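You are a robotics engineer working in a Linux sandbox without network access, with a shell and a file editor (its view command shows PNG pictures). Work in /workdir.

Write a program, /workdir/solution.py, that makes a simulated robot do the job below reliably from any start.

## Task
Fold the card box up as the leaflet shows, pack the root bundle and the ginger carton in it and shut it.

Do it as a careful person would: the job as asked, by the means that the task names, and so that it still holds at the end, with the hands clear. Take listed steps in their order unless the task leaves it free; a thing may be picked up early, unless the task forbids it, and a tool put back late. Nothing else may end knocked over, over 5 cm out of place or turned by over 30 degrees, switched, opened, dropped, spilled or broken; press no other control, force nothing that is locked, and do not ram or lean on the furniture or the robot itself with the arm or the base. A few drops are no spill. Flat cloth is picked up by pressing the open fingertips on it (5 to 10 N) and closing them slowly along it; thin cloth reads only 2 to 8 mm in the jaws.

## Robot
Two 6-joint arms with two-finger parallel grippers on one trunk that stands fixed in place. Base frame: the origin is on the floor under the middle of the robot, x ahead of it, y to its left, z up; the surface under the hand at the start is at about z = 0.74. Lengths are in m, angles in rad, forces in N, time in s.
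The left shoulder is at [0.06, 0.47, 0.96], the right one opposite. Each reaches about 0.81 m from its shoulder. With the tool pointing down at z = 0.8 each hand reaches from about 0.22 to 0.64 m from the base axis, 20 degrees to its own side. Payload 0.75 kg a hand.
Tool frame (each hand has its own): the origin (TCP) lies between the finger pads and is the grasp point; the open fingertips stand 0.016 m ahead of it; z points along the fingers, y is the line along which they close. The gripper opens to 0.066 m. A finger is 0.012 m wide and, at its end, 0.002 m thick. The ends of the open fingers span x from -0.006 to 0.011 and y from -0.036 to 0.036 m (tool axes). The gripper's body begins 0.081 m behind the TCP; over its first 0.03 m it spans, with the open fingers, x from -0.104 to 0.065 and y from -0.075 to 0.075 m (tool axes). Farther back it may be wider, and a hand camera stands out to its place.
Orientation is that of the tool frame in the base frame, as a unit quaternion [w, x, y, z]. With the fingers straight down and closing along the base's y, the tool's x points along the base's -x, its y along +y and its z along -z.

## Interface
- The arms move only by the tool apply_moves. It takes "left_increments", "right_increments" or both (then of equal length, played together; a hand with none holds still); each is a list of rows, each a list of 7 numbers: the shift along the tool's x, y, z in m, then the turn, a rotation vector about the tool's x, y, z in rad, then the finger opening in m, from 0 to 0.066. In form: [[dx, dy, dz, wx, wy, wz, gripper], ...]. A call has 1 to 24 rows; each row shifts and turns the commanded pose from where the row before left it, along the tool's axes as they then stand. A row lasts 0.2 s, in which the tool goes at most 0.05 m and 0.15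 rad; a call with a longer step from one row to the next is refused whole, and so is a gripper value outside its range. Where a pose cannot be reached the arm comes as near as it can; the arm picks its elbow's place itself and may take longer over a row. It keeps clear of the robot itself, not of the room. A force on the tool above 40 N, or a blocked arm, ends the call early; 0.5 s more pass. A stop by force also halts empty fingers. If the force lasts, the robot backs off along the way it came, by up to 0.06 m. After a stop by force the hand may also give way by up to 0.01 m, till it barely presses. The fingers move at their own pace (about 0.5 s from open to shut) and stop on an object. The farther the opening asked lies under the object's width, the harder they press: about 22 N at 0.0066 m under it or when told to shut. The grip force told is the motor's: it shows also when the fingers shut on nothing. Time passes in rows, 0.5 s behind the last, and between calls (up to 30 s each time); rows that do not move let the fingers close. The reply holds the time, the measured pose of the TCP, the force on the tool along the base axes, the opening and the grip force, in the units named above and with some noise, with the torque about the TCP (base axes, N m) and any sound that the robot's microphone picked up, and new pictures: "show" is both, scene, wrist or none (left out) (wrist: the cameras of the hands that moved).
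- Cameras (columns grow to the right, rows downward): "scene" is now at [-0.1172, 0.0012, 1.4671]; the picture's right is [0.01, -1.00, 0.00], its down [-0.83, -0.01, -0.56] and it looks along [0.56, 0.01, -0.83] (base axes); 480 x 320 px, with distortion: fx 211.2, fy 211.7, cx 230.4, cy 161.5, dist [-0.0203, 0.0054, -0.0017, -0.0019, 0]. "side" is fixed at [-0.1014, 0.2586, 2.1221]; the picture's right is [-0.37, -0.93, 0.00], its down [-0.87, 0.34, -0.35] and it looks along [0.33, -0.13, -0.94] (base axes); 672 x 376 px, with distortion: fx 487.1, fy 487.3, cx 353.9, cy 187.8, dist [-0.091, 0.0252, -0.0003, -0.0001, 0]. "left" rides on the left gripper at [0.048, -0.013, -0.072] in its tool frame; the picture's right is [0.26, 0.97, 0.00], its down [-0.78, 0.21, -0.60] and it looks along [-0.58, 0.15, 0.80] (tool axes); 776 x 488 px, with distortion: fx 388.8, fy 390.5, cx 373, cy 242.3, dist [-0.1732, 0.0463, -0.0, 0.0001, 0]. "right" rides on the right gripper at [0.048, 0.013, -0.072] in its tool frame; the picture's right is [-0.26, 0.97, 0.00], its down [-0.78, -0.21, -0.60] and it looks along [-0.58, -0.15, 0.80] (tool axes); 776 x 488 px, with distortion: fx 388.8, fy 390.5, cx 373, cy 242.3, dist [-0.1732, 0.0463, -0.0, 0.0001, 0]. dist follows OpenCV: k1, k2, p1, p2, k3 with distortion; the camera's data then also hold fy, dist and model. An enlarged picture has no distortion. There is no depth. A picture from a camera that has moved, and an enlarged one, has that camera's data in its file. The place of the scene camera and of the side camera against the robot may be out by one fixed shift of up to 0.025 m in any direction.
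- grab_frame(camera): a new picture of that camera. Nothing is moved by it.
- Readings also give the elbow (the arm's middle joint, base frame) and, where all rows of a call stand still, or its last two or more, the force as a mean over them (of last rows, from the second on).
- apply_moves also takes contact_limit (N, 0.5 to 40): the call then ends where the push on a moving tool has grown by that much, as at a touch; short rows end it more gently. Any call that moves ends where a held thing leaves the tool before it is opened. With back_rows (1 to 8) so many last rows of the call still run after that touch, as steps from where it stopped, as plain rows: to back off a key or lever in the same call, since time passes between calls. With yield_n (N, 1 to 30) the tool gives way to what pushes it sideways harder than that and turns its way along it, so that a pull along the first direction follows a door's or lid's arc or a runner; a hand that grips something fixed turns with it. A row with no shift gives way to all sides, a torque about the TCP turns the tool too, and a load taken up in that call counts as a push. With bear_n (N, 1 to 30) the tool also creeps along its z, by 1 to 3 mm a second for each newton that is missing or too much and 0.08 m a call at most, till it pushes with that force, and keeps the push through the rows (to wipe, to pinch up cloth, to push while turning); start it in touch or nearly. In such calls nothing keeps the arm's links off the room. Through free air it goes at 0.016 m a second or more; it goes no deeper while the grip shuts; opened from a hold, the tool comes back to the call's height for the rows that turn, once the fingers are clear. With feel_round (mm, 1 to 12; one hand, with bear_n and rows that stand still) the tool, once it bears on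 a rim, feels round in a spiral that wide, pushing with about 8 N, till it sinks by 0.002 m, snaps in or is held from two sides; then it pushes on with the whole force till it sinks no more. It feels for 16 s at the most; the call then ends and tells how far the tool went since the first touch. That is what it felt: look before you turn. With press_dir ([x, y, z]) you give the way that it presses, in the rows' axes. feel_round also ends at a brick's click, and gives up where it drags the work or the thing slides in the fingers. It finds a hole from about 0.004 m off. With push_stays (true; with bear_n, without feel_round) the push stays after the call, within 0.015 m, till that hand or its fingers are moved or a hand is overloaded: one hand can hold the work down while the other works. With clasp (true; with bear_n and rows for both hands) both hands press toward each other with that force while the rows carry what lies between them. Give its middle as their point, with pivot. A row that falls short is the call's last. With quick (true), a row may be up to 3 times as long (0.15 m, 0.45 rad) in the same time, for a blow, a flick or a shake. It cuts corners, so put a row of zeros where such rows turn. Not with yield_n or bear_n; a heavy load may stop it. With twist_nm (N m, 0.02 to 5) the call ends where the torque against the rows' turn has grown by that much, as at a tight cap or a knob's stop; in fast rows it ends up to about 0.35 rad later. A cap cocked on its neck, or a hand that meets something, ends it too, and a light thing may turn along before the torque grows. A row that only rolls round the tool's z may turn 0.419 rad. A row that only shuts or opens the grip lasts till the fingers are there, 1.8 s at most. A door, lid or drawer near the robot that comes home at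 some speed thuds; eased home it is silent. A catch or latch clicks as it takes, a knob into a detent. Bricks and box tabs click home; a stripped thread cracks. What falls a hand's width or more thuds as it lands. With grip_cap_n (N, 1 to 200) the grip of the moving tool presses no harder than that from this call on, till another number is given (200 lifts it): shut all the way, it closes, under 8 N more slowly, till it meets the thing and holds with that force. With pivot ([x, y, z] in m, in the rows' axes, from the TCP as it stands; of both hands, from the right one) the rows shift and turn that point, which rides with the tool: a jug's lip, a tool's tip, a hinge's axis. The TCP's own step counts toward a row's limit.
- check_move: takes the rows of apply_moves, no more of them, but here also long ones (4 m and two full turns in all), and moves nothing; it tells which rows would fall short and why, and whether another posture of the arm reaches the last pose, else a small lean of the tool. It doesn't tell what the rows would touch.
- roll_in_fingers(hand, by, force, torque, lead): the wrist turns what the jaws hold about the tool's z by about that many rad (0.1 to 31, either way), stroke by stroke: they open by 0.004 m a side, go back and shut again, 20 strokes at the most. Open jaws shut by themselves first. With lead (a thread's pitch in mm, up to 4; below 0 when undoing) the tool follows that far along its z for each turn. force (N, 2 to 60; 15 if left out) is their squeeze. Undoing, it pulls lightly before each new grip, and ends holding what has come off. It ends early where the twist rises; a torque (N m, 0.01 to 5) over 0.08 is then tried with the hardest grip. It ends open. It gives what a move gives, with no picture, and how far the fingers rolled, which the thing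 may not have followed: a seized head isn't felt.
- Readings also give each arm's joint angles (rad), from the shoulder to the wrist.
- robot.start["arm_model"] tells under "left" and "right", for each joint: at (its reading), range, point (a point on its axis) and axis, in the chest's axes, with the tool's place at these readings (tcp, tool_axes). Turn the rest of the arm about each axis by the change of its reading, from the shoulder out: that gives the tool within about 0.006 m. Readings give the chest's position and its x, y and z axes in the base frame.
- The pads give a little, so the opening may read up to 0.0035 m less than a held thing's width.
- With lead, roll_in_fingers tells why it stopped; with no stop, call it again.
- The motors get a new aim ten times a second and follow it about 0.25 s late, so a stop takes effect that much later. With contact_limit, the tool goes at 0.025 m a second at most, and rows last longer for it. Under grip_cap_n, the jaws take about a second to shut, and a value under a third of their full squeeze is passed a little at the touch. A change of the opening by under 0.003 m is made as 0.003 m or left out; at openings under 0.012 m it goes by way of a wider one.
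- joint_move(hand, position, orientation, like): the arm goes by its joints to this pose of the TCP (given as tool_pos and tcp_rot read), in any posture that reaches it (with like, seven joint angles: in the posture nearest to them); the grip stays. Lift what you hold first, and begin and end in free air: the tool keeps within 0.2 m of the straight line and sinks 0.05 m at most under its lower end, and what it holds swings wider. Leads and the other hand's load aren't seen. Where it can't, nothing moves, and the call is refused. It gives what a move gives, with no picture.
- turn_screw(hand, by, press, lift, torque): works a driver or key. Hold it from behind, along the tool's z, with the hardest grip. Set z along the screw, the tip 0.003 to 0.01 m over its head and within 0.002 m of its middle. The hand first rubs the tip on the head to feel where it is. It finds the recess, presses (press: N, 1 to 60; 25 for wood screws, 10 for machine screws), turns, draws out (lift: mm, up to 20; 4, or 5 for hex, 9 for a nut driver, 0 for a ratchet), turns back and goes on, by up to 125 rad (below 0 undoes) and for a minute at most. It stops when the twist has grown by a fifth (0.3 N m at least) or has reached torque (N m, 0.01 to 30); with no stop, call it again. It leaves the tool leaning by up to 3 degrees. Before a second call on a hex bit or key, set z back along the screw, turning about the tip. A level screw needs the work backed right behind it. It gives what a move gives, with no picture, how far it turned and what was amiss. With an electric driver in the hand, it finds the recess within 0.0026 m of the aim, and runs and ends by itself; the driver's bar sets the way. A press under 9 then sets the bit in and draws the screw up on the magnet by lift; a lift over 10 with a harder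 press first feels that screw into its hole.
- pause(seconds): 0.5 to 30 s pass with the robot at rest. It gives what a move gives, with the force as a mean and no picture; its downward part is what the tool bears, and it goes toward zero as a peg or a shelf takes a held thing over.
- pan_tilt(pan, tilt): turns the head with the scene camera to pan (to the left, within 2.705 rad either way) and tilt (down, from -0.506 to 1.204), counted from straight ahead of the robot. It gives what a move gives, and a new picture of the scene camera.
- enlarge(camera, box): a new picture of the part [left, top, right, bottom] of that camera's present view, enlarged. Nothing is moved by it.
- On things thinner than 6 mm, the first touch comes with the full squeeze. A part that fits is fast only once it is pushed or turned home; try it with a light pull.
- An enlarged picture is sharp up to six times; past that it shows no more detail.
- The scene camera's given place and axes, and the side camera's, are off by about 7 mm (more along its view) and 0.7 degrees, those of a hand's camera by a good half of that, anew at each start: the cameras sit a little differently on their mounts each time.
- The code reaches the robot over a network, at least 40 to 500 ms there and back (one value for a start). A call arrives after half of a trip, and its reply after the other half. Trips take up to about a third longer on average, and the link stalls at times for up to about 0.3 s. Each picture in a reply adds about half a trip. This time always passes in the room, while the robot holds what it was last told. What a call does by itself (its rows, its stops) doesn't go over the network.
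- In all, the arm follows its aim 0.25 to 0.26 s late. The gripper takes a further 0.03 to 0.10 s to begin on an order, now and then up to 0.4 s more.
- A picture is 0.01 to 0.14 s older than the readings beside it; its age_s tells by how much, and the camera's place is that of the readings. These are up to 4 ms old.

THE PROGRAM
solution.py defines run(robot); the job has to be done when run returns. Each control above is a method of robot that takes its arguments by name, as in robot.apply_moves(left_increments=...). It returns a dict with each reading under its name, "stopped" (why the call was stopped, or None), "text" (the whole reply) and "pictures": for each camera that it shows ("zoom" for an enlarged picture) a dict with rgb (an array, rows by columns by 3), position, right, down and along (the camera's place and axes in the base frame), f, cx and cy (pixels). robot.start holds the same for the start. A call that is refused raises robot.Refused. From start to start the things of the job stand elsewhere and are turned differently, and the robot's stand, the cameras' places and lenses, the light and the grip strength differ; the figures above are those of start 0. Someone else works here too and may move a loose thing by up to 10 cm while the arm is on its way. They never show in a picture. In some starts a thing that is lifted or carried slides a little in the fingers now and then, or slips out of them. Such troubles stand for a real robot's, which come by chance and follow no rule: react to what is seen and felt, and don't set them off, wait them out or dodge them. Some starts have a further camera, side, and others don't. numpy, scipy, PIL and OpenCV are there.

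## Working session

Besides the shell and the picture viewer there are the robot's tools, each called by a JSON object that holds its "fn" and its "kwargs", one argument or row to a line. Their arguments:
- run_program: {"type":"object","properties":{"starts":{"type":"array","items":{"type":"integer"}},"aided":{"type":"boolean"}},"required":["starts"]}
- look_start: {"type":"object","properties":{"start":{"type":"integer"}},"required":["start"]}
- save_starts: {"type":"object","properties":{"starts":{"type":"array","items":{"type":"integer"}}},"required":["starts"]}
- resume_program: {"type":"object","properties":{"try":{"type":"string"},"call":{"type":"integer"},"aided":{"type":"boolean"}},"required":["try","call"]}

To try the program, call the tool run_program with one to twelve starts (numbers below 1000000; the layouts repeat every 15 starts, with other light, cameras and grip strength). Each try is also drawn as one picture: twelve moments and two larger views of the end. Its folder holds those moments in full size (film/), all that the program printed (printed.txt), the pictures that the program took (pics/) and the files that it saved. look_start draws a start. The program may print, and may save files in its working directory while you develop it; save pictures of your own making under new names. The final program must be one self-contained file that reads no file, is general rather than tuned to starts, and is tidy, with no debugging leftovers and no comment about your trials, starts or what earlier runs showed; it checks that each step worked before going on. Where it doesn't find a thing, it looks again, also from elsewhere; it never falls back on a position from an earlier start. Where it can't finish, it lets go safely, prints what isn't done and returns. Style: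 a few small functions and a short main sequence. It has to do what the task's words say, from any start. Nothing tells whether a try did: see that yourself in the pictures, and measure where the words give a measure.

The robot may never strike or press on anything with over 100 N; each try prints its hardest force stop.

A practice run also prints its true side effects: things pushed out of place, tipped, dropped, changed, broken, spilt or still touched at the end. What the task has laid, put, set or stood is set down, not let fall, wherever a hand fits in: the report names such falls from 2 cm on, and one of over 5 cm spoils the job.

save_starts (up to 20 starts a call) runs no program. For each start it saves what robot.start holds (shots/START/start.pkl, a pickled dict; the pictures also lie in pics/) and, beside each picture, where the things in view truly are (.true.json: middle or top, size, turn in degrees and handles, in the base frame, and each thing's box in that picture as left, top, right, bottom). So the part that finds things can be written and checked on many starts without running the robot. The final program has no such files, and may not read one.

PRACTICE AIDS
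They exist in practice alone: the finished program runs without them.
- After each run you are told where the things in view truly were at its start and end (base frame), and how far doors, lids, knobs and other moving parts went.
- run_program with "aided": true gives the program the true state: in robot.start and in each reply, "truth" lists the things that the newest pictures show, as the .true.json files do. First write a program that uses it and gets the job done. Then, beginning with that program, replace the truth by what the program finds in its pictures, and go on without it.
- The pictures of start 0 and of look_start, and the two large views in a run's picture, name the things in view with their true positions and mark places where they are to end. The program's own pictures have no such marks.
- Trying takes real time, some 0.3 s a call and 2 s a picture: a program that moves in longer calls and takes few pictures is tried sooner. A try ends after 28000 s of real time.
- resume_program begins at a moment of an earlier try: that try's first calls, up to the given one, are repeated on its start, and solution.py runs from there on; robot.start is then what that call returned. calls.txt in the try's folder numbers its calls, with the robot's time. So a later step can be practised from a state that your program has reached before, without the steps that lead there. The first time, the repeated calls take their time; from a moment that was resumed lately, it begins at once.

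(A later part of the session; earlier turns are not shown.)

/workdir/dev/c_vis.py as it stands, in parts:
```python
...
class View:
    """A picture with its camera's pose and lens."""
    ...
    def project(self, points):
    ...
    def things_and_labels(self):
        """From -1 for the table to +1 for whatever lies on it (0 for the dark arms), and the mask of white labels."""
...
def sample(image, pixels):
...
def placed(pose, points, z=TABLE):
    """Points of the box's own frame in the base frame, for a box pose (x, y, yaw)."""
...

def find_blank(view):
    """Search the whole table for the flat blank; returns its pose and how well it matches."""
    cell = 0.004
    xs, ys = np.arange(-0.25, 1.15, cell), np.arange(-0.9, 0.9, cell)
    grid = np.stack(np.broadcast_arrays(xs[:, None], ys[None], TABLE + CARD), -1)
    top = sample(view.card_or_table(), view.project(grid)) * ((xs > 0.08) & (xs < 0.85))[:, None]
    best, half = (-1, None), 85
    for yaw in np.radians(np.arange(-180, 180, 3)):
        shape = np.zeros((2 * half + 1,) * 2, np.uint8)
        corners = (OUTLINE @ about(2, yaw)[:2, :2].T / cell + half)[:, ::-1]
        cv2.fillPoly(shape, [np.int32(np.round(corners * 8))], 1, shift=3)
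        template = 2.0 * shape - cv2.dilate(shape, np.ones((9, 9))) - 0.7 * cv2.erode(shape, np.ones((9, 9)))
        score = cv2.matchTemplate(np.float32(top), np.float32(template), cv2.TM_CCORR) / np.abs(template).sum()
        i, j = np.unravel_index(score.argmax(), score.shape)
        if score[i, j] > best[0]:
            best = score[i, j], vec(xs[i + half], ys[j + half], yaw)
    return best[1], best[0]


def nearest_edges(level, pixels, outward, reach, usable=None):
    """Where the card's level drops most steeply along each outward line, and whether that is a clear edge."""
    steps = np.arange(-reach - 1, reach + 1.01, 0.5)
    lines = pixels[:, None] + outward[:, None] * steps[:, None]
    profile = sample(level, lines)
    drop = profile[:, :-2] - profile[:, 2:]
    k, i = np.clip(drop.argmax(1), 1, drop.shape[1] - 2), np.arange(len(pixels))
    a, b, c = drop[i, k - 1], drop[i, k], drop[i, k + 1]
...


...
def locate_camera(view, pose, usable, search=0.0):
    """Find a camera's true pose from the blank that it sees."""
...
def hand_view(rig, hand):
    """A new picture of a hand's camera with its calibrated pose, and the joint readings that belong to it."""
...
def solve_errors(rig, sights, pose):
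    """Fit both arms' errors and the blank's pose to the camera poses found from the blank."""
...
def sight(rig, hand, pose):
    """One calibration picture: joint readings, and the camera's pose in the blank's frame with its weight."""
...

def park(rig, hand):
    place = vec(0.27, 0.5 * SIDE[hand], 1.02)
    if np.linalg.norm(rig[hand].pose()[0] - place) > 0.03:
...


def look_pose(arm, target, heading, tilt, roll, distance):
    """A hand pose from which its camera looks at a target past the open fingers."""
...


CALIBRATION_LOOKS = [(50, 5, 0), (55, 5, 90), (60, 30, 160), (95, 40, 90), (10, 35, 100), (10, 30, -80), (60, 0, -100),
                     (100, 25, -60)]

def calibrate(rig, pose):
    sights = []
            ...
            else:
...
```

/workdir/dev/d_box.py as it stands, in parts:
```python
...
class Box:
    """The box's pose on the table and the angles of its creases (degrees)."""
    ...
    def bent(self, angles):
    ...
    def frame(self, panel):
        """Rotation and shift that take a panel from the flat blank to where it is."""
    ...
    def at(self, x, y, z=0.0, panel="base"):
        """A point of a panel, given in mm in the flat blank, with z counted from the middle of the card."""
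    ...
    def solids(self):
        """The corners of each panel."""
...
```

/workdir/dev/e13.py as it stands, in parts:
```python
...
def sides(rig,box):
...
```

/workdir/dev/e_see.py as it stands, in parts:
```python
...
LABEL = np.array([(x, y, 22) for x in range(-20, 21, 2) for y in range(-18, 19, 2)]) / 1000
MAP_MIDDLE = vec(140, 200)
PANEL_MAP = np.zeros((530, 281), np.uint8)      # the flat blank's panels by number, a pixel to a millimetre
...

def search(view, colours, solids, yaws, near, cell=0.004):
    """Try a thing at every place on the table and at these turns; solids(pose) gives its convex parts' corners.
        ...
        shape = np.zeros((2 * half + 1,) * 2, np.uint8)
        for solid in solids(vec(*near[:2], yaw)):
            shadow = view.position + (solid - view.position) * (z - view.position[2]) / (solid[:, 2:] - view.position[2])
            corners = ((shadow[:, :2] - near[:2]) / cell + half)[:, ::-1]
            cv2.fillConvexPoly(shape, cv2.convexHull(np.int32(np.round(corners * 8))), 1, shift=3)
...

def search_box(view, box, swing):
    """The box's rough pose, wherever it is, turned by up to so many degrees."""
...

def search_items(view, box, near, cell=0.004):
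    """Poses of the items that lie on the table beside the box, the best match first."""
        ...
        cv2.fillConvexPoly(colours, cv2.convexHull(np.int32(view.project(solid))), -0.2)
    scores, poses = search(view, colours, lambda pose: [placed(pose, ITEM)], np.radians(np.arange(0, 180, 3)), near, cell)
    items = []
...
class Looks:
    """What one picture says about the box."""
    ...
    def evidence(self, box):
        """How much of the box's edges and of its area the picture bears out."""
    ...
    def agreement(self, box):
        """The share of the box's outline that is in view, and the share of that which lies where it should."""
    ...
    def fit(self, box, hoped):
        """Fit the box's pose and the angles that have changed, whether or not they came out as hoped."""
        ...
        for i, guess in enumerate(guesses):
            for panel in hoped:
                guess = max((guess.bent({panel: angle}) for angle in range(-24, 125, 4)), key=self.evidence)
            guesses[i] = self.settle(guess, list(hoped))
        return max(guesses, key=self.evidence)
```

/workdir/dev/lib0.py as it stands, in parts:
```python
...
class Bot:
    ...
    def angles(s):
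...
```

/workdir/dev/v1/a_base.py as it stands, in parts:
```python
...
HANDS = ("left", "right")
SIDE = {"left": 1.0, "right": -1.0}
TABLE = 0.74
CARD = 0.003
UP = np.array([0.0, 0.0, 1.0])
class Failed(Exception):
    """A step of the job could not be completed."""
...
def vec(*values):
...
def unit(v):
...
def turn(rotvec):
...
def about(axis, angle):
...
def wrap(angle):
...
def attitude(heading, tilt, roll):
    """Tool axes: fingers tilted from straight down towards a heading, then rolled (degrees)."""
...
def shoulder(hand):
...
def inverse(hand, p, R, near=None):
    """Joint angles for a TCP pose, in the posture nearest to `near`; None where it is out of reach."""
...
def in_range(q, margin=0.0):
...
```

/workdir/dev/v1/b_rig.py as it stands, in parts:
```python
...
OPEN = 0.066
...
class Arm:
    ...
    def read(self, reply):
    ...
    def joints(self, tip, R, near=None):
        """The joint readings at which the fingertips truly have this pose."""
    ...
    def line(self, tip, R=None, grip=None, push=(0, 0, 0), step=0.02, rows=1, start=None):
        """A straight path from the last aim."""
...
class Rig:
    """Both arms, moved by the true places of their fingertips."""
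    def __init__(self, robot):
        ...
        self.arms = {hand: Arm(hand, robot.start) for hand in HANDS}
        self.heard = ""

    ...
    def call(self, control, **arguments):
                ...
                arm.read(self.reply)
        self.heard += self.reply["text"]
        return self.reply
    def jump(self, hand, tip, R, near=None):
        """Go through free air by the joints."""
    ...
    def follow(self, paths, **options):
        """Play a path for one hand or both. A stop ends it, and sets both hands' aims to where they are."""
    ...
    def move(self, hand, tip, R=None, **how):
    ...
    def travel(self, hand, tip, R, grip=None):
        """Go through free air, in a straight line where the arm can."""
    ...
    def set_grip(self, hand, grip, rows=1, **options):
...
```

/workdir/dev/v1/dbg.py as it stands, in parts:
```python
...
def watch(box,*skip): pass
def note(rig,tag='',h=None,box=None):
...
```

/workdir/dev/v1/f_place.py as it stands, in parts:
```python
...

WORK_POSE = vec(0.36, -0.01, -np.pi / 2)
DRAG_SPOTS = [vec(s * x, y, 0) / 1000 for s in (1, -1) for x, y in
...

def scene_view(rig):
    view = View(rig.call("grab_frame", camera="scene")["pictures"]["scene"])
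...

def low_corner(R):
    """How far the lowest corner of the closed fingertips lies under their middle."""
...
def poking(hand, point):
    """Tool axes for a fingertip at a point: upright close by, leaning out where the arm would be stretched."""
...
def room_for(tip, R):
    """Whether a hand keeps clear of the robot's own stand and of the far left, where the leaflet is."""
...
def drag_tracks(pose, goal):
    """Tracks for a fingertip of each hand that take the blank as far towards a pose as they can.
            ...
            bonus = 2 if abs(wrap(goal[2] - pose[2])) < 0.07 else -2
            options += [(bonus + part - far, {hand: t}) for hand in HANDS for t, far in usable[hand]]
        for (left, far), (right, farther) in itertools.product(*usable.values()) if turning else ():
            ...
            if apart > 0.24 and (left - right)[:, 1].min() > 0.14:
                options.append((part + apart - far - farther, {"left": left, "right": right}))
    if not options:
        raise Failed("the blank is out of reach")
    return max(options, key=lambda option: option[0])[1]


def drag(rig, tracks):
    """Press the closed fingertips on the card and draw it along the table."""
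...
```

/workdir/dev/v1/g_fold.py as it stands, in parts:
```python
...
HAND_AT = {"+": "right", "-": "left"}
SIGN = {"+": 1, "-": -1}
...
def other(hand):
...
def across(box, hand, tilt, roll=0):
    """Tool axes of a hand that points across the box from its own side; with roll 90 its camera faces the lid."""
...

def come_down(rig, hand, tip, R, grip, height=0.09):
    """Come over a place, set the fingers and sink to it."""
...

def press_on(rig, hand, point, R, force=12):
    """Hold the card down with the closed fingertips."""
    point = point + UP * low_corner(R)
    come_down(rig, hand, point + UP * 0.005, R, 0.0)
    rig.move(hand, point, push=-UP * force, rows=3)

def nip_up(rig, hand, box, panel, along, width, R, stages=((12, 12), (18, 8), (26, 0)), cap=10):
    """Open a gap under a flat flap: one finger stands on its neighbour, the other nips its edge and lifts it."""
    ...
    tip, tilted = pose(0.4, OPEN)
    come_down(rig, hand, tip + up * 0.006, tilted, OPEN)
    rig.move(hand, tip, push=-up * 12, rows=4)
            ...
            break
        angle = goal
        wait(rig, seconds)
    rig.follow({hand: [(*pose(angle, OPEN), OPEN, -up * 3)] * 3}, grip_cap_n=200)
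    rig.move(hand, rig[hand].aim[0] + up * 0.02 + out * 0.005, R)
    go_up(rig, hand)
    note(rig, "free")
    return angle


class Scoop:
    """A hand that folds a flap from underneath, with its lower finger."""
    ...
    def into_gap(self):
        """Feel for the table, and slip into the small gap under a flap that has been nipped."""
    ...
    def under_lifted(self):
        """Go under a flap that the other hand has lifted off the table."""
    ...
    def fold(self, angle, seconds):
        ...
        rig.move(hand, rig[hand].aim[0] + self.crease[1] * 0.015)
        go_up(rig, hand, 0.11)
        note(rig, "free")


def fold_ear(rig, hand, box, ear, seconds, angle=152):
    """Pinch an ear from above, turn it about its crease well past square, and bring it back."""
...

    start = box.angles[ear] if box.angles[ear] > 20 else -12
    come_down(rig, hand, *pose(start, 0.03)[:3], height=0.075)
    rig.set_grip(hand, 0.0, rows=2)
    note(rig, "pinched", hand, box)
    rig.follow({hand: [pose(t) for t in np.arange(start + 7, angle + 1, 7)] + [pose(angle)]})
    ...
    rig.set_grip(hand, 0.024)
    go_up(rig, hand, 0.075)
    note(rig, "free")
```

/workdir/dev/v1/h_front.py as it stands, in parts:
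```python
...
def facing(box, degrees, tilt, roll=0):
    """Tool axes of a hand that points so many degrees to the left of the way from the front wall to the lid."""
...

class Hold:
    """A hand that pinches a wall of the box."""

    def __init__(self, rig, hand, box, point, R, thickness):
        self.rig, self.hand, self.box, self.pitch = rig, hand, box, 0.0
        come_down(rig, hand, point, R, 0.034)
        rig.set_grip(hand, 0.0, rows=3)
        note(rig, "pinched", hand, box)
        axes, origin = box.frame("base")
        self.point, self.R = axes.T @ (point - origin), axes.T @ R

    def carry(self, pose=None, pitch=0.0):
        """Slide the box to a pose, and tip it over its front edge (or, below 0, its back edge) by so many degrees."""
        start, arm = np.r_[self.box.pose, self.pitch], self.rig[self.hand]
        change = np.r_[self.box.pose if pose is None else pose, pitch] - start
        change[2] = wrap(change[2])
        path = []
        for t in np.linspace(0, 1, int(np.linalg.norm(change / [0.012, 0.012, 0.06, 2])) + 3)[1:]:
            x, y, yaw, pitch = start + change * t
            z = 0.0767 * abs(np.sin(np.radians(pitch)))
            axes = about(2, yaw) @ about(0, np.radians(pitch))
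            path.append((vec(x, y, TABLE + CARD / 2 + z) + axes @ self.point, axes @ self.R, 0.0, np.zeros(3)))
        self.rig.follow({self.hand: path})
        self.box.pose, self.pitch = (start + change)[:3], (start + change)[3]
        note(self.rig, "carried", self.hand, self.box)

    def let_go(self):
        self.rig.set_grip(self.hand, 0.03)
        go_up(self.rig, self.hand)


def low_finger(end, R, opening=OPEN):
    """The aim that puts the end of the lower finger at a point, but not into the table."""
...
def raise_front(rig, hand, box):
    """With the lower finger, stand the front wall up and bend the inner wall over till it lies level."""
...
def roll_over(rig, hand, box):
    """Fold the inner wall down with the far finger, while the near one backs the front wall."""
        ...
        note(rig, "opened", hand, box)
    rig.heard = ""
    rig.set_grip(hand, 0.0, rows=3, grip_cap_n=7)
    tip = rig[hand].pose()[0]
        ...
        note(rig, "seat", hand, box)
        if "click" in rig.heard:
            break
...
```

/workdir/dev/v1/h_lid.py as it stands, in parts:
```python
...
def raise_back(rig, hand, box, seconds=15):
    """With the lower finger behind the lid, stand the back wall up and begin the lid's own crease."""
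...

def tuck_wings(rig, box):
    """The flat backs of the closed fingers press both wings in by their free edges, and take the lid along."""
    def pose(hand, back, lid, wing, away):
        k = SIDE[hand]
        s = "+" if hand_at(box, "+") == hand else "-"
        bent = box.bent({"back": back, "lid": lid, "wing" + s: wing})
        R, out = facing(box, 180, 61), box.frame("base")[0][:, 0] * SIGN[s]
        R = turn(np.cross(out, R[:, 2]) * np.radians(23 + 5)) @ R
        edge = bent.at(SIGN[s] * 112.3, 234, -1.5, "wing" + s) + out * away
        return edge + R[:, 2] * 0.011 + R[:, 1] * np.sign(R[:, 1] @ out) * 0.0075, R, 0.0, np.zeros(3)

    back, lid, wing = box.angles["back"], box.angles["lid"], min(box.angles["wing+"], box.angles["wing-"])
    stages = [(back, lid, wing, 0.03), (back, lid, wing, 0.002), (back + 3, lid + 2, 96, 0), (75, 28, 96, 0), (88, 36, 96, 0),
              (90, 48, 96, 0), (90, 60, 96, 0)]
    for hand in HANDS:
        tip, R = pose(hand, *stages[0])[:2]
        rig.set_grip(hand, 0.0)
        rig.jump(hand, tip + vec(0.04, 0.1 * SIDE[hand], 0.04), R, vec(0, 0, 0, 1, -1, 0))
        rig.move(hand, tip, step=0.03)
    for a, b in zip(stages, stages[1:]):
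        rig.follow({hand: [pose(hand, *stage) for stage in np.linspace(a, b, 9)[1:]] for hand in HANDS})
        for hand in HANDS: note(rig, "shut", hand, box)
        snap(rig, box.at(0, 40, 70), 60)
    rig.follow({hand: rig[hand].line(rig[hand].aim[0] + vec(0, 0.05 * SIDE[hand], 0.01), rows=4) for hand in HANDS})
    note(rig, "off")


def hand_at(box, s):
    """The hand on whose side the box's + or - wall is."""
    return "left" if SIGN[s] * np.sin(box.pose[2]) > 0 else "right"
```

```bash
cd /workdir/dev; python3 - <<'E'
import re
# ---- rig: basic moves
s=open('b_rig.py').read()
s+='''

def come_down(rig, hand, tip, R, grip, box=None):
    """Come over a place, set the fingers and sink to it; a box that is given is first seen to be still there."""
    rig.travel(hand, vec(tip[0], tip[1], max(TABLE + 0.085, tip[2] + 0.02)), R, grip)
    if box:
        confirm(rig, box)
    rig.move(hand, tip, grip=grip, step=0.015)


def go_up(rig, hand, height=0.09):
    tip = rig[hand].aim[0]
    rig.move(hand, vec(tip[0], tip[1], max(tip[2], TABLE + height)), step=0.015)


def wait(rig, seconds):
    rig.call("pause", seconds=float(np.clip(seconds, 0.5, 30)))


def park(rig, hands=HANDS):
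    """Take the hands up, out to their own sides and out of the head camera's view."""
    places, upright = {hand: vec(0.27, 0.5 * SIDE[hand], 1.02) for hand in hands}, attitude(0, 0, 0)
    paths = {}
    for hand in hands:
        arm = rig[hand]
        x, y, z = arm.aim[0]
        if z < TABLE + 0.2 and y * SIDE[hand] < 0.24:
            paths[hand] = arm.line(vec(x, y, max(z, TABLE + 0.1)), step=0.015)
            paths[hand] += arm.line(vec(min(x, 0.36), 0.25 * SIDE[hand], max(z, TABLE + 0.15)), step=0.04, start=paths[hand][-1])
        elif z < TABLE + 0.1:
            paths[hand] = arm.line(vec(x, y, TABLE + 0.1), step=0.015)
    if paths:
        rig.follow(paths)
    away = [hand for hand in hands if np.linalg.norm(rig[hand].pose()[0] - places[hand]) > 0.03]
    paths = {hand: rig[hand].swing(places[hand], upright, rig[hand].grip) for hand in away if not rig[hand].halted}
    if any(paths.values()):
        rig.follow({hand: path for hand, path in paths.items() if path})
    for hand in away:
        if np.linalg.norm(rig[hand].pose()[0] - places[hand]) > 0.03:
            rig.jump(hand, places[hand], upright)


def withdraw(rig):
    """Let go of whatever the fingers hold or press on, and draw them out backwards."""
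    for hand in HANDS:
        arm = rig[hand]
        with contextlib.suppress(Failed):
            rig.set_grip(hand, min(arm.width + 0.012, OPEN), grip_cap_n=200)
            tip, R = arm.pose()
            if tip[2] < TABLE + 0.2:
                rig.move(hand, tip - R[:, 2] * 0.04, R, step=0.01)
'''
open('b_rig.py','w').write(s)

s=open('c_vis.py').read()
i=s.index('def find_blank'); j=s.index('def nearest_edges'); s=s[:i]+s[j:]
i=s.index('def park('); j=s.index('def look_pose'); s=s[:i]+s[j:]
i=s.index('def calibrate(')
s=s[:i]+'''def sights_of(rig, hand, pose):
    """Take a hand round the blank, and yield what its camera sees of it."""
    s, arm = SIDE[hand], rig[hand]
    target = placed(pose, vec(0, 0.04, 0))
    target[:2] = np.clip(target[:2], [0.36, -0.1], [0.45, 0.1])
    for heading, tilt, roll in CALIBRATION_LOOKS:
        tip, R = look_pose(arm, target, -s * heading, tilt, s * roll, 0.27)
        tip[:] = np.clip(tip[0], 0.27, 0.45), tip[1], max(tip[2], 0.86)
        for aside in np.arange(0, 0.3, 0.015):
            q = arm.joints(tip + vec(0, s * aside, 0), R)
            if in_range(q, 0.1) and q[2] > 0.7:
                with contextlib.suppress(Failed):
                    rig.jump(hand, tip + vec(0, s * aside, 0), R)
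                    yield from filter(None, [sight(rig, hand, pose)])
                break
    park(rig, [hand])


def calibrate(rig, box):
    """Find where the hands and the cameras truly are, with the flat blank as the measure."""
    for _ in range(3):
        rig.scene = View(rig.call("grab_frame", camera="scene")["pictures"]["scene"])
        find_blank(rig, box)
        place_head(rig, box)
        before, sights, pose = rig.scene, [], box.pose
        for hand in HANDS:
            rig[hand].errors = np.zeros(17)
            for seen in sights_of(rig, hand, pose):
                sights.append(seen)
                pose, misses = solve_errors(rig, sights, pose)
        good = [sum(s[0] == hand and miss < 6 for s, miss in zip(sights, misses)) for hand in HANDS] if sights else [0]
        note(rig, "calibration %s %s" % (good, np.round(misses, 1)))
        with contextlib.suppress(Failed):
            confirm(rig, box)
            if min(good) >= 4:
                box.pose = pose
                return place_head(rig, box)
    raise Failed("the hands' cameras do not get a steady view of the blank")


def place_head(rig, box):
    """Put the head camera where the blank appears as it does."""
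    view = zoom_on(rig, np.concatenate(box.solids()))
    view = locate_camera(view, box.pose, np.ones(view.rgb.shape[:2], np.float32), search=0.03)[0]
    rig.scene = View(rig.scene.picture, view.position, view.axes)
'''
s=s.replace("before, sights, pose = rig.scene, [], box.pose","sights, pose = [], box.pose")
open('c_vis.py','w').write(s)

s=open('e_see.py').read()
s=s.replace('''            for panel in hoped:
                guess = max((guess.bent({panel: angle}) for angle in range(-24, 125, 4)), key=self.evidence)
''','''            for panel in hoped:
                likely = guess.angles[panel]
                guess = max((guess.bent({panel: angle}) for angle in likely + np.arange(-96, 97, 4) if -25 < angle < 112),
                            key=lambda box: self.evidence(box) - 0.1 * abs(box.angles[panel] - likely))
''')
s+='''

def zoom_on(rig, points, margin=0.035):
    """An enlarged picture of the head camera that holds these points."""
    pixels = rig.scene.project(np.concatenate([points + vec(x, y, 0) * margin for x in (-1, 1) for y in (-1, 1)]))
    size = vec(*rig.scene.rgb.shape[1::-1])
    half = size / 2 * np.clip((np.ptp(pixels, axis=0) / size).max(), 1 / 6, 1)
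    middle = np.clip((pixels.min(0) + pixels.max(0)) / 2, half, size - half)
    picture = rig.call("enlarge", camera="scene", box=np.r_[middle - half, middle + half].tolist())["pictures"]["zoom"]
    return View(picture, rig.scene.position, rig.scene.axes)


def overviews(rig):
    """Pictures of the table: from the head, and then from each hand, first of the middle and then of its own side."""
    yield View(rig.call("grab_frame", camera="scene")["pictures"]["scene"], rig.scene.position, rig.scene.axes)
    for aside in (0.05, 0.35):
        for hand in HANDS:
            rig.travel(hand, *look_pose(rig[hand], vec(0.4, aside * SIDE[hand], TABLE), -70 * SIDE[hand], 0, 180, 0.42), OPEN)
            view = hand_view(rig, hand)[0]
            park(rig, [hand])
            yield view


def look(rig, box, hoped=None):
    """Fit the box to a close picture; returns it where the picture bears it out."""
    hoped = hoped or {}
    looks = Looks(zoom_on(rig, np.concatenate(box.solids() + box.bent(hoped).solids())))
    found = looks.fit(box, hoped)
    seen, right = looks.agreement(found)
    return found if seen > 0.2 and right > 0.7 else None


def survey(rig, box, hoped=None):
    """With the hands away, find where the box is and how its creases came out."""
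    park(rig)
    found, views = look(rig, box, hoped), overviews(rig)
    while not found:
        view = next(views, None)
        if view is None:
            raise Failed("the box is not to be seen as it should be")
        rough = max((search_box(view, guess, 60) for guess in (box, box.bent(hoped or {}))), key=lambda match: match[1])[0]
        found = (look(rig, Box(rough.pose, box.angles), hoped) or
                 look(rig, Box(rough.pose, box.angles), {**{p: box.angles[p] for p in LOOSE_PANELS}, **(hoped or {})}))
    box.pose, box.angles = found.pose, found.angles


def find_blank(rig, box):
    """Search the table for the flat blank."""
    for view in overviews(rig):
        found = look(rig, search_box(view, Box(vec(0.38, 0, 0)), 180)[0])
        if found:
            box.pose = found.pose
            return
    raise Failed("the flat box is not to be seen")


def near(pose, goal, distance, degrees):
    return np.linalg.norm((pose - goal)[:2]) < distance and abs(wrap(pose[2] - goal[2])) < np.radians(degrees)


def confirm(rig, box):
    """Make sure that nobody has moved the box."""
    found = look(rig, box)
    if not found or not near(found.pose, box.pose, 0.006, 3):
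        raise Failed("the box is no longer where it was")
'''
s=s.replace("MAP_MIDDLE = vec",'LOOSE_PANELS = ("back", "lid", "side+", "side-", "front", "wing+", "wing-")\nMAP_MIDDLE = vec',1)
s=s.replace("def search(view, colours, solids, yaws, near, cell=0.004)","def search(view, colours, solids, yaws, around, cell=0.004)").replace("vec(*near[:2], yaw)","vec(*around[:2], yaw)").replace("- near[:2])","- around[:2])").replace("def search_items(view, box, near, cell","def search_items(view, box, around, cell").replace("3)), near, cell)","3)), around, cell)")
open('e_see.py','w').write(s)

s=open('f_place.py').read()
s=s.replace("WORK_POSE = vec(0.36, -0.01, -np.pi / 2)","LID_AWAY = vec(0.335, 0.0, -np.pi / 2)")
i=s.index('def scene_view'); j=s.index('def low_corner'); s=s[:i]+s[j:]
s=s.replace('''                options.append((part + apart - far - farther, {"left": left, "right": right}))''','''                options.append((part + 2 * apart - far - farther, {"left": left, "right": right}, change))''')
s=s.replace("(bonus + part - far, {hand: t})","(bonus + part - far, {hand: t}, change)").replace("key=lambda option: option[0])[1]\n","key=lambda option: option[0])[1:]\n")
i=s.index('def drag(')
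s=s[:i]+'''def drag(rig, box):
    """Press the closed fingertips on the flat blank and draw it along the table."""
    tracks, change = drag_tracks(box.pose, LID_AWAY)
    paths = {}
    for hand, track in tracks.items():
        poses = [(p, poking(hand, p)) for p in [track[0]] * 2 + list(track)]
        paths[hand] = [(p + UP * low_corner(R), R, 0.0, -UP * 5) for p, R in poses]
        come_down(rig, hand, paths[hand][0][0] + UP * 0.005, paths[hand][0][1], 0.0, box if len(paths) == 1 else None)
    rig.follow(paths)
    box.pose = box.pose + 0.9 * change


def place_blank(rig, box):
    """Bring the flat blank before the robot, with its lid pointing away."""
    for _ in range(12):
        if near(box.pose, LID_AWAY, 0.012, 4):
            return
        attempt(rig, drag, box)
        survey(rig, box)
    raise Failed("the blank could not be brought to the work place")
'''
open('f_place.py','w').write(s)

s=open('g_fold.py').read()
i=s.index('def come_down'); j=s.index('def press_on'); s=s[:i]+s[j:]
s=s.replace('''def press_on(rig, hand, point, R, force=12):''','''def press_on(rig, hand, point, R, box=None, force=12):''').replace("come_down(rig, hand, point + UP * 0.005, R, 0.0)","come_down(rig, hand, point + UP * 0.005, R, 0.0, box)")
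s=s.replace("come_down(rig, hand, tip + up * 0.006, tilted, OPEN)","come_down(rig, hand, tip + up * 0.006, tilted, OPEN, box)")
s=s.replace('''        angle = goal
        wait(rig, seconds)''','''        angle = goal
        if seconds:
            wait(rig, seconds)''')
s=s.replace('''    go_up(rig, hand)
    note(rig, "free")
    return angle
''','''    note(rig, "free")
''')
s=s.replace('''    start = box.angles[ear] if box.angles[ear] > 20 else -12
    come_down(rig, hand, *pose(start, 0.03)[:3], height=0.075)
    rig.set_grip(hand, 0.0, rows=2)
''','''    start = box.angles[ear]
    come_down(rig, hand, *pose(start, 0.03)[:3])
    pinch(rig, hand)
''')
s=s.replace("    go_up(rig, hand, 0.075)\n","")
s=s.replace('''def nip_up(''','''def pinch(rig, hand):
    """Shut the fingers on a single card."""
    rig.set_grip(hand, 0.0, rows=3)
    if not 0.0006 < rig[hand].width < 0.006:
        raise Failed("the %s hand has not got hold of the card" % hand)


def nip_up(''')
s=s.replace("        go_up(rig, hand, 0.11)\n","")
open('g_fold.py','w').write(s)

s=open('h_front.py').read()
i=s.index('class Hold'); j=s.index('    def carry')
s=s[:i]+'''class Hold:
    """A hand that pinches a side wall of the box."""

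    def __init__(self, rig, hand, box, side, along, R):
        self.rig, self.hand, self.box, self.pitch = rig, hand, box, 0.0
        come_down(rig, hand, box.at(SIGN[side] * 100.6, along, 0, "side" + side), R, 0.034, box)
        pinch(rig, hand)
        note(rig, "pinched", hand, box)

    def bring(self, goal):
        """Slide the box to a pose, and see that it has come along."""
        for _ in range(3):
            if near(self.box.pose, goal, 0.008, 3):
                return self
            self.carry(goal)
            found = look(self.rig, self.box)
            if not found or self.rig[self.hand].width < 0.0006:
                break
            self.box.pose = found.pose
        raise Failed("the box has slipped in the fingers")

'''+s[j:]
s=s.replace('''        change[2] = wrap(change[2])
        path = []
        for t in np.linspace(0, 1, int(np.linalg.norm(change / [0.012, 0.012, 0.06, 2])) + 3)[1:]:
            x, y, yaw, pitch = start + change * t
            z = 0.0767 * abs(np.sin(np.radians(pitch)))
            axes = about(2, yaw) @ about(0, np.radians(pitch))
            path.append((vec(x, y, TABLE + CARD / 2 + z) + axes @ self.point, axes @ self.R, 0.0, np.zeros(3)))
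        self.rig.follow({self.hand: path})
''','''        change[2] = wrap(change[2])
        frames = []
        for t in np.linspace(0, 1, int(np.linalg.norm(change / [0.012, 0.012, 0.06, 2])) + 3):
            x, y, yaw, pitch = start + change * t
            frames.append((about(2, yaw) @ about(0, np.radians(pitch)), vec(x, y, TABLE + 0.0767 * abs(np.sin(np.radians(pitch))))))
        point, R = frames[0][0].T @ (arm.aim[0] - frames[0][1]), frames[0][0].T @ arm.aim[1]
        self.rig.follow({self.hand: [(origin + axes @ point, axes @ R, 0.0, np.zeros(3)) for axes, origin in frames[1:]]})
''')
s=s.replace('''    def let_go(self):
''','''    def let_go(self):
        if self.pitch:
            self.carry()
''')
s=s.replace('''    rig.heard = ""
''','').replace('''        if "click" in rig.heard:''','''        if rig.clicks >= 2:''')
open('h_front.py','w').write(s)
s=open('b_rig.py').read()
s=s.replace('self.heard = ""','self.scene = None       # the head camera, once it is known where it is\n        self.clicks = 0').replace('self.heard += self.reply["text"]','self.clicks += sum(line.count("click") for line in self.reply["text"].splitlines() if "heard" in line)')
s+='''

def attempt(rig, action, *arguments):
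    """Try something once; if it goes wrong, get the hands free."""
    try:
        action(rig, *arguments)
        return True
    except Failed as trouble:
        print("Trouble:", trouble)
        withdraw(rig)
        return False
'''
open('b_rig.py','w').write(s)
E
cat > h_items.py <<'E'


# ---------------------------------------------------------------- the two items

ITEM_GRIP = 0.010           # height of the fingertips over an item's foot
PLACES_IN_BOX = {"left": 31, "right": -31}


def hand_for(item):
    return "left" if item[1] > 0 else "right"


def grasp_axes(arm, point, yaw):
    """Tool axes with the jaws across an item: as upright as the reach allows, and clear of the leaflet."""
    x, y, _ = point - shoulder(arm.hand)
    lean = turn(unit(vec(y, -x, 0)) * np.clip((np.hypot(x, y) - 0.55) * 6, 0, 0.7))

    def cost(R):
        q = arm.joints(point, R)
        return (99 if q is None else abs(q[5])) + 9 * (not room_for(point, R))

    return min((lean @ attitude(np.degrees(yaw) + flip, 0, 0) for flip in (0, 180)), key=cost)


def find_items(rig, box, count):
    """Poses of so many items on the table."""
    park(rig)
    items = []
    for view in overviews(rig):
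        for item in search_items(view, box, vec(0.4, 0)):
            if all(np.linalg.norm((item - known)[:2]) > 0.06 for known in items):
                items.append(item)
        if len(items) >= count:
            break
    return items[:count]


def take(rig, box, item):
    """Look at an item from close by, and pick it up where it lies then."""
    hand = hand_for(item)
    point = vec(item[0], item[1], TABLE + ITEM_GRIP)
    R = grasp_axes(rig[hand], point, item[2])
    rig.travel(hand, point + UP * 0.11 + R[:, 0] * 0.03, R, OPEN)
    seen = search_items(hand_view(rig, hand)[0], box, item, cell=0.002)
    seen = [pose for pose in seen if np.linalg.norm((pose - item)[:2]) < 0.03]
    note(rig, "item %s seen %s" % (item, seen))
    if not seen:
        raise Failed("the item is no longer where it was")
    point[:2] = seen[0][:2]
    come_down(rig, hand, point, grasp_axes(rig[hand], point, seen[0][2]), OPEN)
    rig.set_grip(hand, 0.0, rows=3)
    check_item(rig, hand)
    return hand


def check_item(rig, hand):
    note(rig, "item w %.3f" % rig[hand].width)
    if not 0.04 < rig[hand].width < 0.056:
        raise Failed("the item is not in the %s hand" % hand)


def carry_item(rig, hand, route):
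    """Carry what the hand holds along some poses, and set it down at the last. It is never let go in the air."""
    try:
        for tip, R in route[:-1]:
            rig.move(hand, tip, R, step=0.02)
            check_item(rig, hand)
    except Failed:
        if rig[hand].width > 0.04:
            tip, R = rig[hand].pose()
            rig.follow({hand: rig[hand].line(vec(tip[0], tip[1], TABLE + ITEM_GRIP), R, step=0.005)}, contact_limit=12)
        raise
    rig.move(hand, *route[-1], push=-UP * 2, step=0.012)
    check_item(rig, hand)
    rig.set_grip(hand, rig[hand].width + 0.008)
    go_up(rig, hand)


def out_of_the_way(item):
    return abs(item[1]) > 0.42 and item[0] > 0.26


def set_aside(rig, box, item, others):
    """Put an item where the folding has no need of the table."""
    hand = take(rig, box, item)
    tip, R = rig[hand].aim
    spots = [vec(0.34, y * SIDE[hand], tip[2]) for y in (0.49, 0.61)]
    spot = max(spots, key=lambda spot: min([0.12] + [np.linalg.norm((spot - other)[:2]) for other in others]))
    swing = np.subtract(*(np.arctan2(*(p - shoulder(hand))[1::-1]) for p in (spot, tip)))
    lift = UP * (0.03 if any(hand_for(other) == hand for other in others) else 0.013)
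    carry_item(rig, hand, [(tip + lift, R), (spot + lift, about(2, swing) @ R), (spot, about(2, swing) @ R)])


def clear_table(rig, box):
    """Move both items out to the sides."""
    for _ in range(7):
        items = sorted(find_items(rig, box, 2), key=lambda item: (out_of_the_way(item), -abs(item[1])))
        if len(items) < 2:
            raise Failed("only %d of the two items can be seen" % len(items))
        if out_of_the_way(items[0]):
            return
        attempt(rig, set_aside, box, items[0], items[1:])
    raise Failed("the items could not be put aside")


def put_in(rig, box, item, free):
    """Lay an item into a free half of the box."""
    hand = take(rig, box, item)
    tip, R = rig[hand].aim
    place = box.at(PLACES_IN_BOX[hand if hand in free else free[0]], 4, 1.5) + UP * ITEM_GRIP
    beside, along = box.at(150 * SIDE[hand], 0, 22), facing(box, 180, 0)
    along = min((along, along @ about(2, np.pi)), key=lambda R: abs(inverse(hand, beside, R)[5] - 0.7))
    rig.move(hand, tip + UP * 0.013)
    swing = rig[hand].swing(beside, along, 0.0) or [(beside, along)]
    carry_item(rig, hand, [pose[:2] for pose in swing[len(swing) // 2::len(swing) // 2 or 1]] + [
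        (beside, along), (beside + UP * 0.045, along), (place + UP * 0.056, along), (place, along)])


def packed(rig, box):
    """The halves of the box in which a label is seen from above."""
    hand, R = "left", attitude(-90, 0, 180)
    rig.travel(hand, *look_pose(rig[hand], box.at(0, -15, 22), -110, 0, 180, 0.3), OPEN)
    view = hand_view(rig, hand)[0]
    park(rig)
    labels = view.things_and_labels()[1]
    shares = {half: sample(labels, view.project(placed(box.pose, LABEL + vec(x, 4, 3) / 1000))).mean()
              for half, x in PLACES_IN_BOX.items()}
    note(rig, "labels %s" % shares)
    return [half for half in shares if shares[half] > 0.3]


def pack(rig, box):
    """Put both items into the box."""
    free = list(HANDS)
    for _ in range(7):
        survey(rig, box)
        if not near(box.pose, PACKING, 0.02, 6):
            attempt(rig, turn_lid_to_robot, box, PACKING)
            continue
        items = find_items(rig, box, len(free))
        if not items:
            break
        attempt(rig, put_in, box, items[0], free)
        park(rig)
        free = sorted(set(HANDS) - set(packed(rig, box)))
        if not free:
            return
    raise Failed("%d of the two items did not get into the box" % len(free))
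E
python3 - <<'E'
s=open('h_lid.py').read()
i=s.index('def tuck_wings')
s=s[:i]+'''def tuck_wings(rig, box):
    """The flat backs of the closed fingers press both wings in by their free edges, and take the lid along."""
    def pose(hand, back, lid, pressed, away):
        s = "+" if hand == "left" else "-"
        wing = box.angles["wing" + s] + pressed * (96 - box.angles["wing" + s])
        R, out = facing(box, 180, 61), box.frame("base")[0][:, 0] * SIGN[s]
        R = turn(np.cross(out, R[:, 2]) * np.radians(28)) @ R
        edge = box.bent({"back": back, "lid": lid, "wing" + s: wing}).at(SIGN[s] * 112.3, 234, -1.5, "wing" + s)
        return edge + out * away + R[:, 2] * 0.011 + R[:, 1] * np.sign(R[:, 1] @ out) * 0.0075, R, 0.0, np.zeros(3)

    back, lid = box.angles["back"], box.angles["lid"]
    stages = [(back, lid, 0, 0.03), (back, lid, 0, 0.002), (back + 3, lid + 2, 1, 0), (75, max(lid, 28), 1, 0),
              (88, max(lid, 36), 1, 0), (90, 48, 1, 0), (90, 60, 1, 0)]
    for hand in HANDS:
        tip, R = pose(hand, *stages[0])[:2]
        rig.set_grip(hand, 0.0)
        rig.jump(hand, tip + vec(0.04, 0.1 * SIDE[hand], 0.04), R, near=vec(0, 0, 0, 1, -1, 0))
    confirm(rig, box)
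    rig.follow({hand: rig[hand].line(pose(hand, *stages[0])[0], step=0.03) for hand in HANDS})
    for a, b in zip(stages, stages[1:]):
        rig.follow({hand: [pose(hand, *stage) for stage in np.linspace(a, b, 9)[1:]] for hand in HANDS})
        for hand in HANDS: note(rig, "tuck", hand, box)
    rig.follow({hand: rig[hand].line(rig[hand].aim[0] + vec(0, 0.06 * SIDE[hand], 0.03), rows=5) for hand in HANDS})


def press_lid(rig, box):
    """Push the lid down. Where its flap stalls on the front wall, draw the lid back a little to let it in."""
    hand, R, back = "right", facing(box, -120, 25), box.frame("base")[0][:, 1]

    def pose(angle, force=0, drawn=0):
        point = box.bent({"lid": angle}).at(0, 240, -1.5, "lid")
        return point + UP * low_corner(R) + back * drawn, R, 0.0, -UP * force

    come_down(rig, hand, pose(box.angles["lid"] - 4)[0], R, 0.0, box)
    rig.follow({hand: [pose(angle) for angle in np.linspace(min(box.angles["lid"], 78), 80, 10)]})
    note(rig, "lid", hand, box)
    if rig[hand].pose()[0][2] > pose(77)[0][2]:
        rig.follow({hand: [pose(77, 0, drawn) for drawn in np.linspace(0, 0.014, 8)] + [pose(82, 0, 0.012)] * 3})
        note(rig, "drawn", hand, box)
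        if rig[hand].pose()[0][2] > pose(78)[0][2]:
            raise Failed("the lid's flap does not go in")
    rig.follow({hand: [pose(angle) for angle in np.linspace(82, 91, 6)] + [pose(91, 2)] * 2})
    note(rig, "lid", hand, box)
    wait(rig, 10)
'''
open('h_lid.py','w').write(s)
E
cat > h_steps.py <<'E'


# ---------------------------------------------------------------- the leaflet's steps

FOR_FRONT, FOR_WINGS = vec(0.36, 0.06, np.pi), vec(0.485, 0.0, np.pi / 2)
FOR_FLAP, FOR_BACK = vec(0.35, 0.17, np.pi), vec(0.36, 0.09, np.pi)
PACKING, SHUTTING = vec(0.36, 0.0, np.pi / 2), vec(0.43, 0.0, np.pi / 2)


def keep_lid_away(rig, box):
    """Bring the box back to where its sides and ears are folded, should it have left that place."""
    if near(box.pose, LID_AWAY, 0.02, 7):
        return
    s = max("+-", key=lambda s: box.angles["side" + s])
    if box.angles["side" + s] < 60:
        return place_blank(rig, box)
    Hold(rig, HAND_AT[s], box, s, 0, facing(box, 180, 8)).bring(LID_AWAY).let_go()
    survey(rig, box)


def side_up(rig, box, s):
    hand, side = HAND_AT[s], "side" + s
    keep_lid_away(rig, box)
    if box.angles[side] < 20:
        nip_up(rig, hand, box, side, SIGN[s] * 0.045, 0.048, across(box, hand, 0, 90))
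        survey(rig, box)
    watch(box, side)
    press_on(rig, other(hand), box.at(-SIGN[s] * 5, 0, 1.5), across(box, other(hand), 27, 90), box)
    scoop = Scoop(rig, hand, box, side, 0.048, -90 * SIDE[hand])
    scoop.into_gap()
    scoop.fold(143, 28)


def ear_in(rig, box, end, s):
    hand, k = HAND_AT[s], SIGN[s]
    keep_lid_away(rig, box)
    watch(box, end + " ear" + s, "side" + s)
    if end == "back":
        press_on(rig, other(hand), box.at(-k * 15, -68, 1.5), facing(box, -k * 110, 19, k * 120), box)
        fold_ear(rig, hand, box, "back ear" + s, 154, 18)
    else:
        press_on(rig, other(hand), box.at(-k * 40, 118, 1.5), facing(box, -k * 90, 27, k * 90), box)
        fold_ear(rig, hand, box, "front ear" + s, 152, 3)


def front_over(rig, box):
    watch(box, "side+")
    hold = Hold(rig, "right", box, "+", 0, facing(box, 180, 13)).bring(FOR_FRONT)
    hold.carry(pitch=-4)
    R = facing(box, 0, 48, 90)
    come_down(rig, "left", low_finger(box.at(0, -192, -1.5), R, 0.032) + UP * 0.002, R, 0.032)
    rig.move("left", low_finger(box.at(0, -168, -1.5), R, 0.032) + UP * 0.001)
    hold.let_go()
    watch(box, "inner", "front")
    press_on(rig, "right", box.at(3, 18, 1.5), facing(box, 155, 23, -30))
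    rig.clicks = 0
    raise_front(rig, "left", box)
    park(rig, ["right"])
    roll_over(rig, "left", box)


def tabs_home(rig, box):
    """Press on the top of the front wall till both tabs have clicked."""
    for x in (0, 40, -40):
        if rig.clicks < 2:
            press_on(rig, "left", box.at(x, -73, 49.5), facing(box, 0, 20, 90), box, force=10)
            wait(rig, 1)
            go_up(rig, "left")


def wing_up(rig, box, s):
    holder, k = HAND_AT[s], SIGN[s]
    watch(box, "side" + "+-"[s == "+"], "wing" + s)
    hold = Hold(rig, holder, box, "+-"[s == "+"], 30, facing(box, 180, 12)).bring(FOR_WINGS)
    hold.carry(pitch=5)
    scoop = Scoop(rig, other(holder), box, "wing" + s, 0.0403, 90 * k)
    scoop.under_lifted()
    hold.let_go()
    press_on(rig, holder, box.at(0, 205, 1.5), facing(box, -90 * k, 27, 90 * SIDE[holder]))
    scoop.fold(112, 2)


def flap_up(rig, box):
    watch(box, "side+", "flap")
    hold = Hold(rig, "left", box, "+", 30, facing(box, 180, 12)).bring(FOR_FLAP)
    hold.carry(pitch=5)
    scoop = Scoop(rig, "right", box, "flap", 0.0397, 180)
    scoop.under_lifted()
    hold.let_go()
    press_on(rig, "left", box.at(0, 160, 1.5), facing(box, 0, 20, 120))
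    scoop.fold(162, 22)


def back_up(rig, box):
    watch(box, "side+")
    hold = Hold(rig, "left", box, "+", 28, facing(box, 180, 8)).bring(FOR_BACK)
    hold.carry(pitch=4.5)
    Scoop(rig, "right", box, "flap", 0.0, 180).under_lifted()
    hold.let_go()
    press_on(rig, "left", box.at(76.6, -30, 48), facing(box, 0, 38, 90))
    raise_back(rig, "right", box)


def turn_lid_to_robot(rig, box, goal):
    watch(box, "side+")
    Hold(rig, "left", box, "+", -10, facing(box, 180, 0)).bring(goal).let_go()
    watch(box)


def wings_in(rig, box):
    if not near(box.pose, SHUTTING, 0.02, 5):
        turn_lid_to_robot(rig, box, SHUTTING)
        survey(rig, box, {panel: box.angles[panel] for panel in ("wing+", "wing-")})
    watch(None)
    tuck_wings(rig, box)


def fold(rig, box, hoped, least, action, *arguments):
    """Do a step, and do it again, till the camera shows its first crease folded by at least so many degrees."""
    crease = next(iter(hoped))
    for _ in range(4):
        attempt(rig, action, box, *arguments)
        survey(rig, box, hoped)
        if box.angles[crease] >= least:
            return
        print("The %s stands at only %.0f degrees." % (crease, box.angles[crease]))
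    raise Failed("the %s does not stay folded" % crease)


def sides_up(rig, box):
    for s in "+-":
        fold(rig, box, {"side" + s: 87, "front ear" + s: -8, "back ear" + s: -8}, 80, side_up, s)


def ears_in(rig, box):
    for end, hoped, least in (("back", 90, 84), ("front", 84, 74)):
        for s in "+-":
            fold(rig, box, {end + " ear" + s: hoped}, least, ear_in, end, s)


def front_wall(rig, box):
    fold(rig, box, {"front": 90, "top": 82, "inner": 98}, 82, front_over)
    attempt(rig, tabs_home, box)
    survey(rig, box)


def wings_and_flap(rig, box):
    for s in "-+":
        fold(rig, box, {"wing" + s: 55}, 40, wing_up, s)
    fold(rig, box, {"flap": 102}, 90, flap_up)


def back_wall(rig, box):
    fold(rig, box, {"back": 46, "lid": 18}, 35, back_up)


def shut(rig, box):
    fold(rig, box, {"back": 90, "lid": 60, "wing+": 88, "wing-": 88}, 80, wings_in)
    fold(rig, box, {"lid": 91}, 86, press_lid)


STEPS = [("find the box", calibrate), ("put the two items aside", clear_table), ("lay the flat box ready", place_blank),
         ("fold the sides up", sides_up), ("fold the ears in", ears_in), ("roll the front wall over", front_wall),
         ("fold the lid's wings and flap", wings_and_flap), ("fold the back wall up", back_wall),
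         ("pack the root bundle and the ginger carton", pack), ("shut the lid", shut)]


def run(robot):
    rig, box = Rig(robot), Box(np.zeros(3))
    for number, (_, step) in enumerate(STEPS):
        try:
            park(rig)
            step(rig, box)
        except Failed as trouble:
            withdraw(rig)
            attempt(rig, park)
            print("Stopped, because %s. Not done: %s." % (trouble, "; ".join(name for name, _ in STEPS[number:])))
            return
    print("The box is folded, packed and shut.")
E
sed -i 's/def fold_ear(rig, hand, box, ear, seconds, angle=152)/def fold_ear(rig, hand, box, ear, angle, seconds)/' g_fold.py; cat ../runs/043_start8/printed.txt | grep -n -i "TEXT" | head
```

```text
35:   TEXT 268 heard: click, click
```

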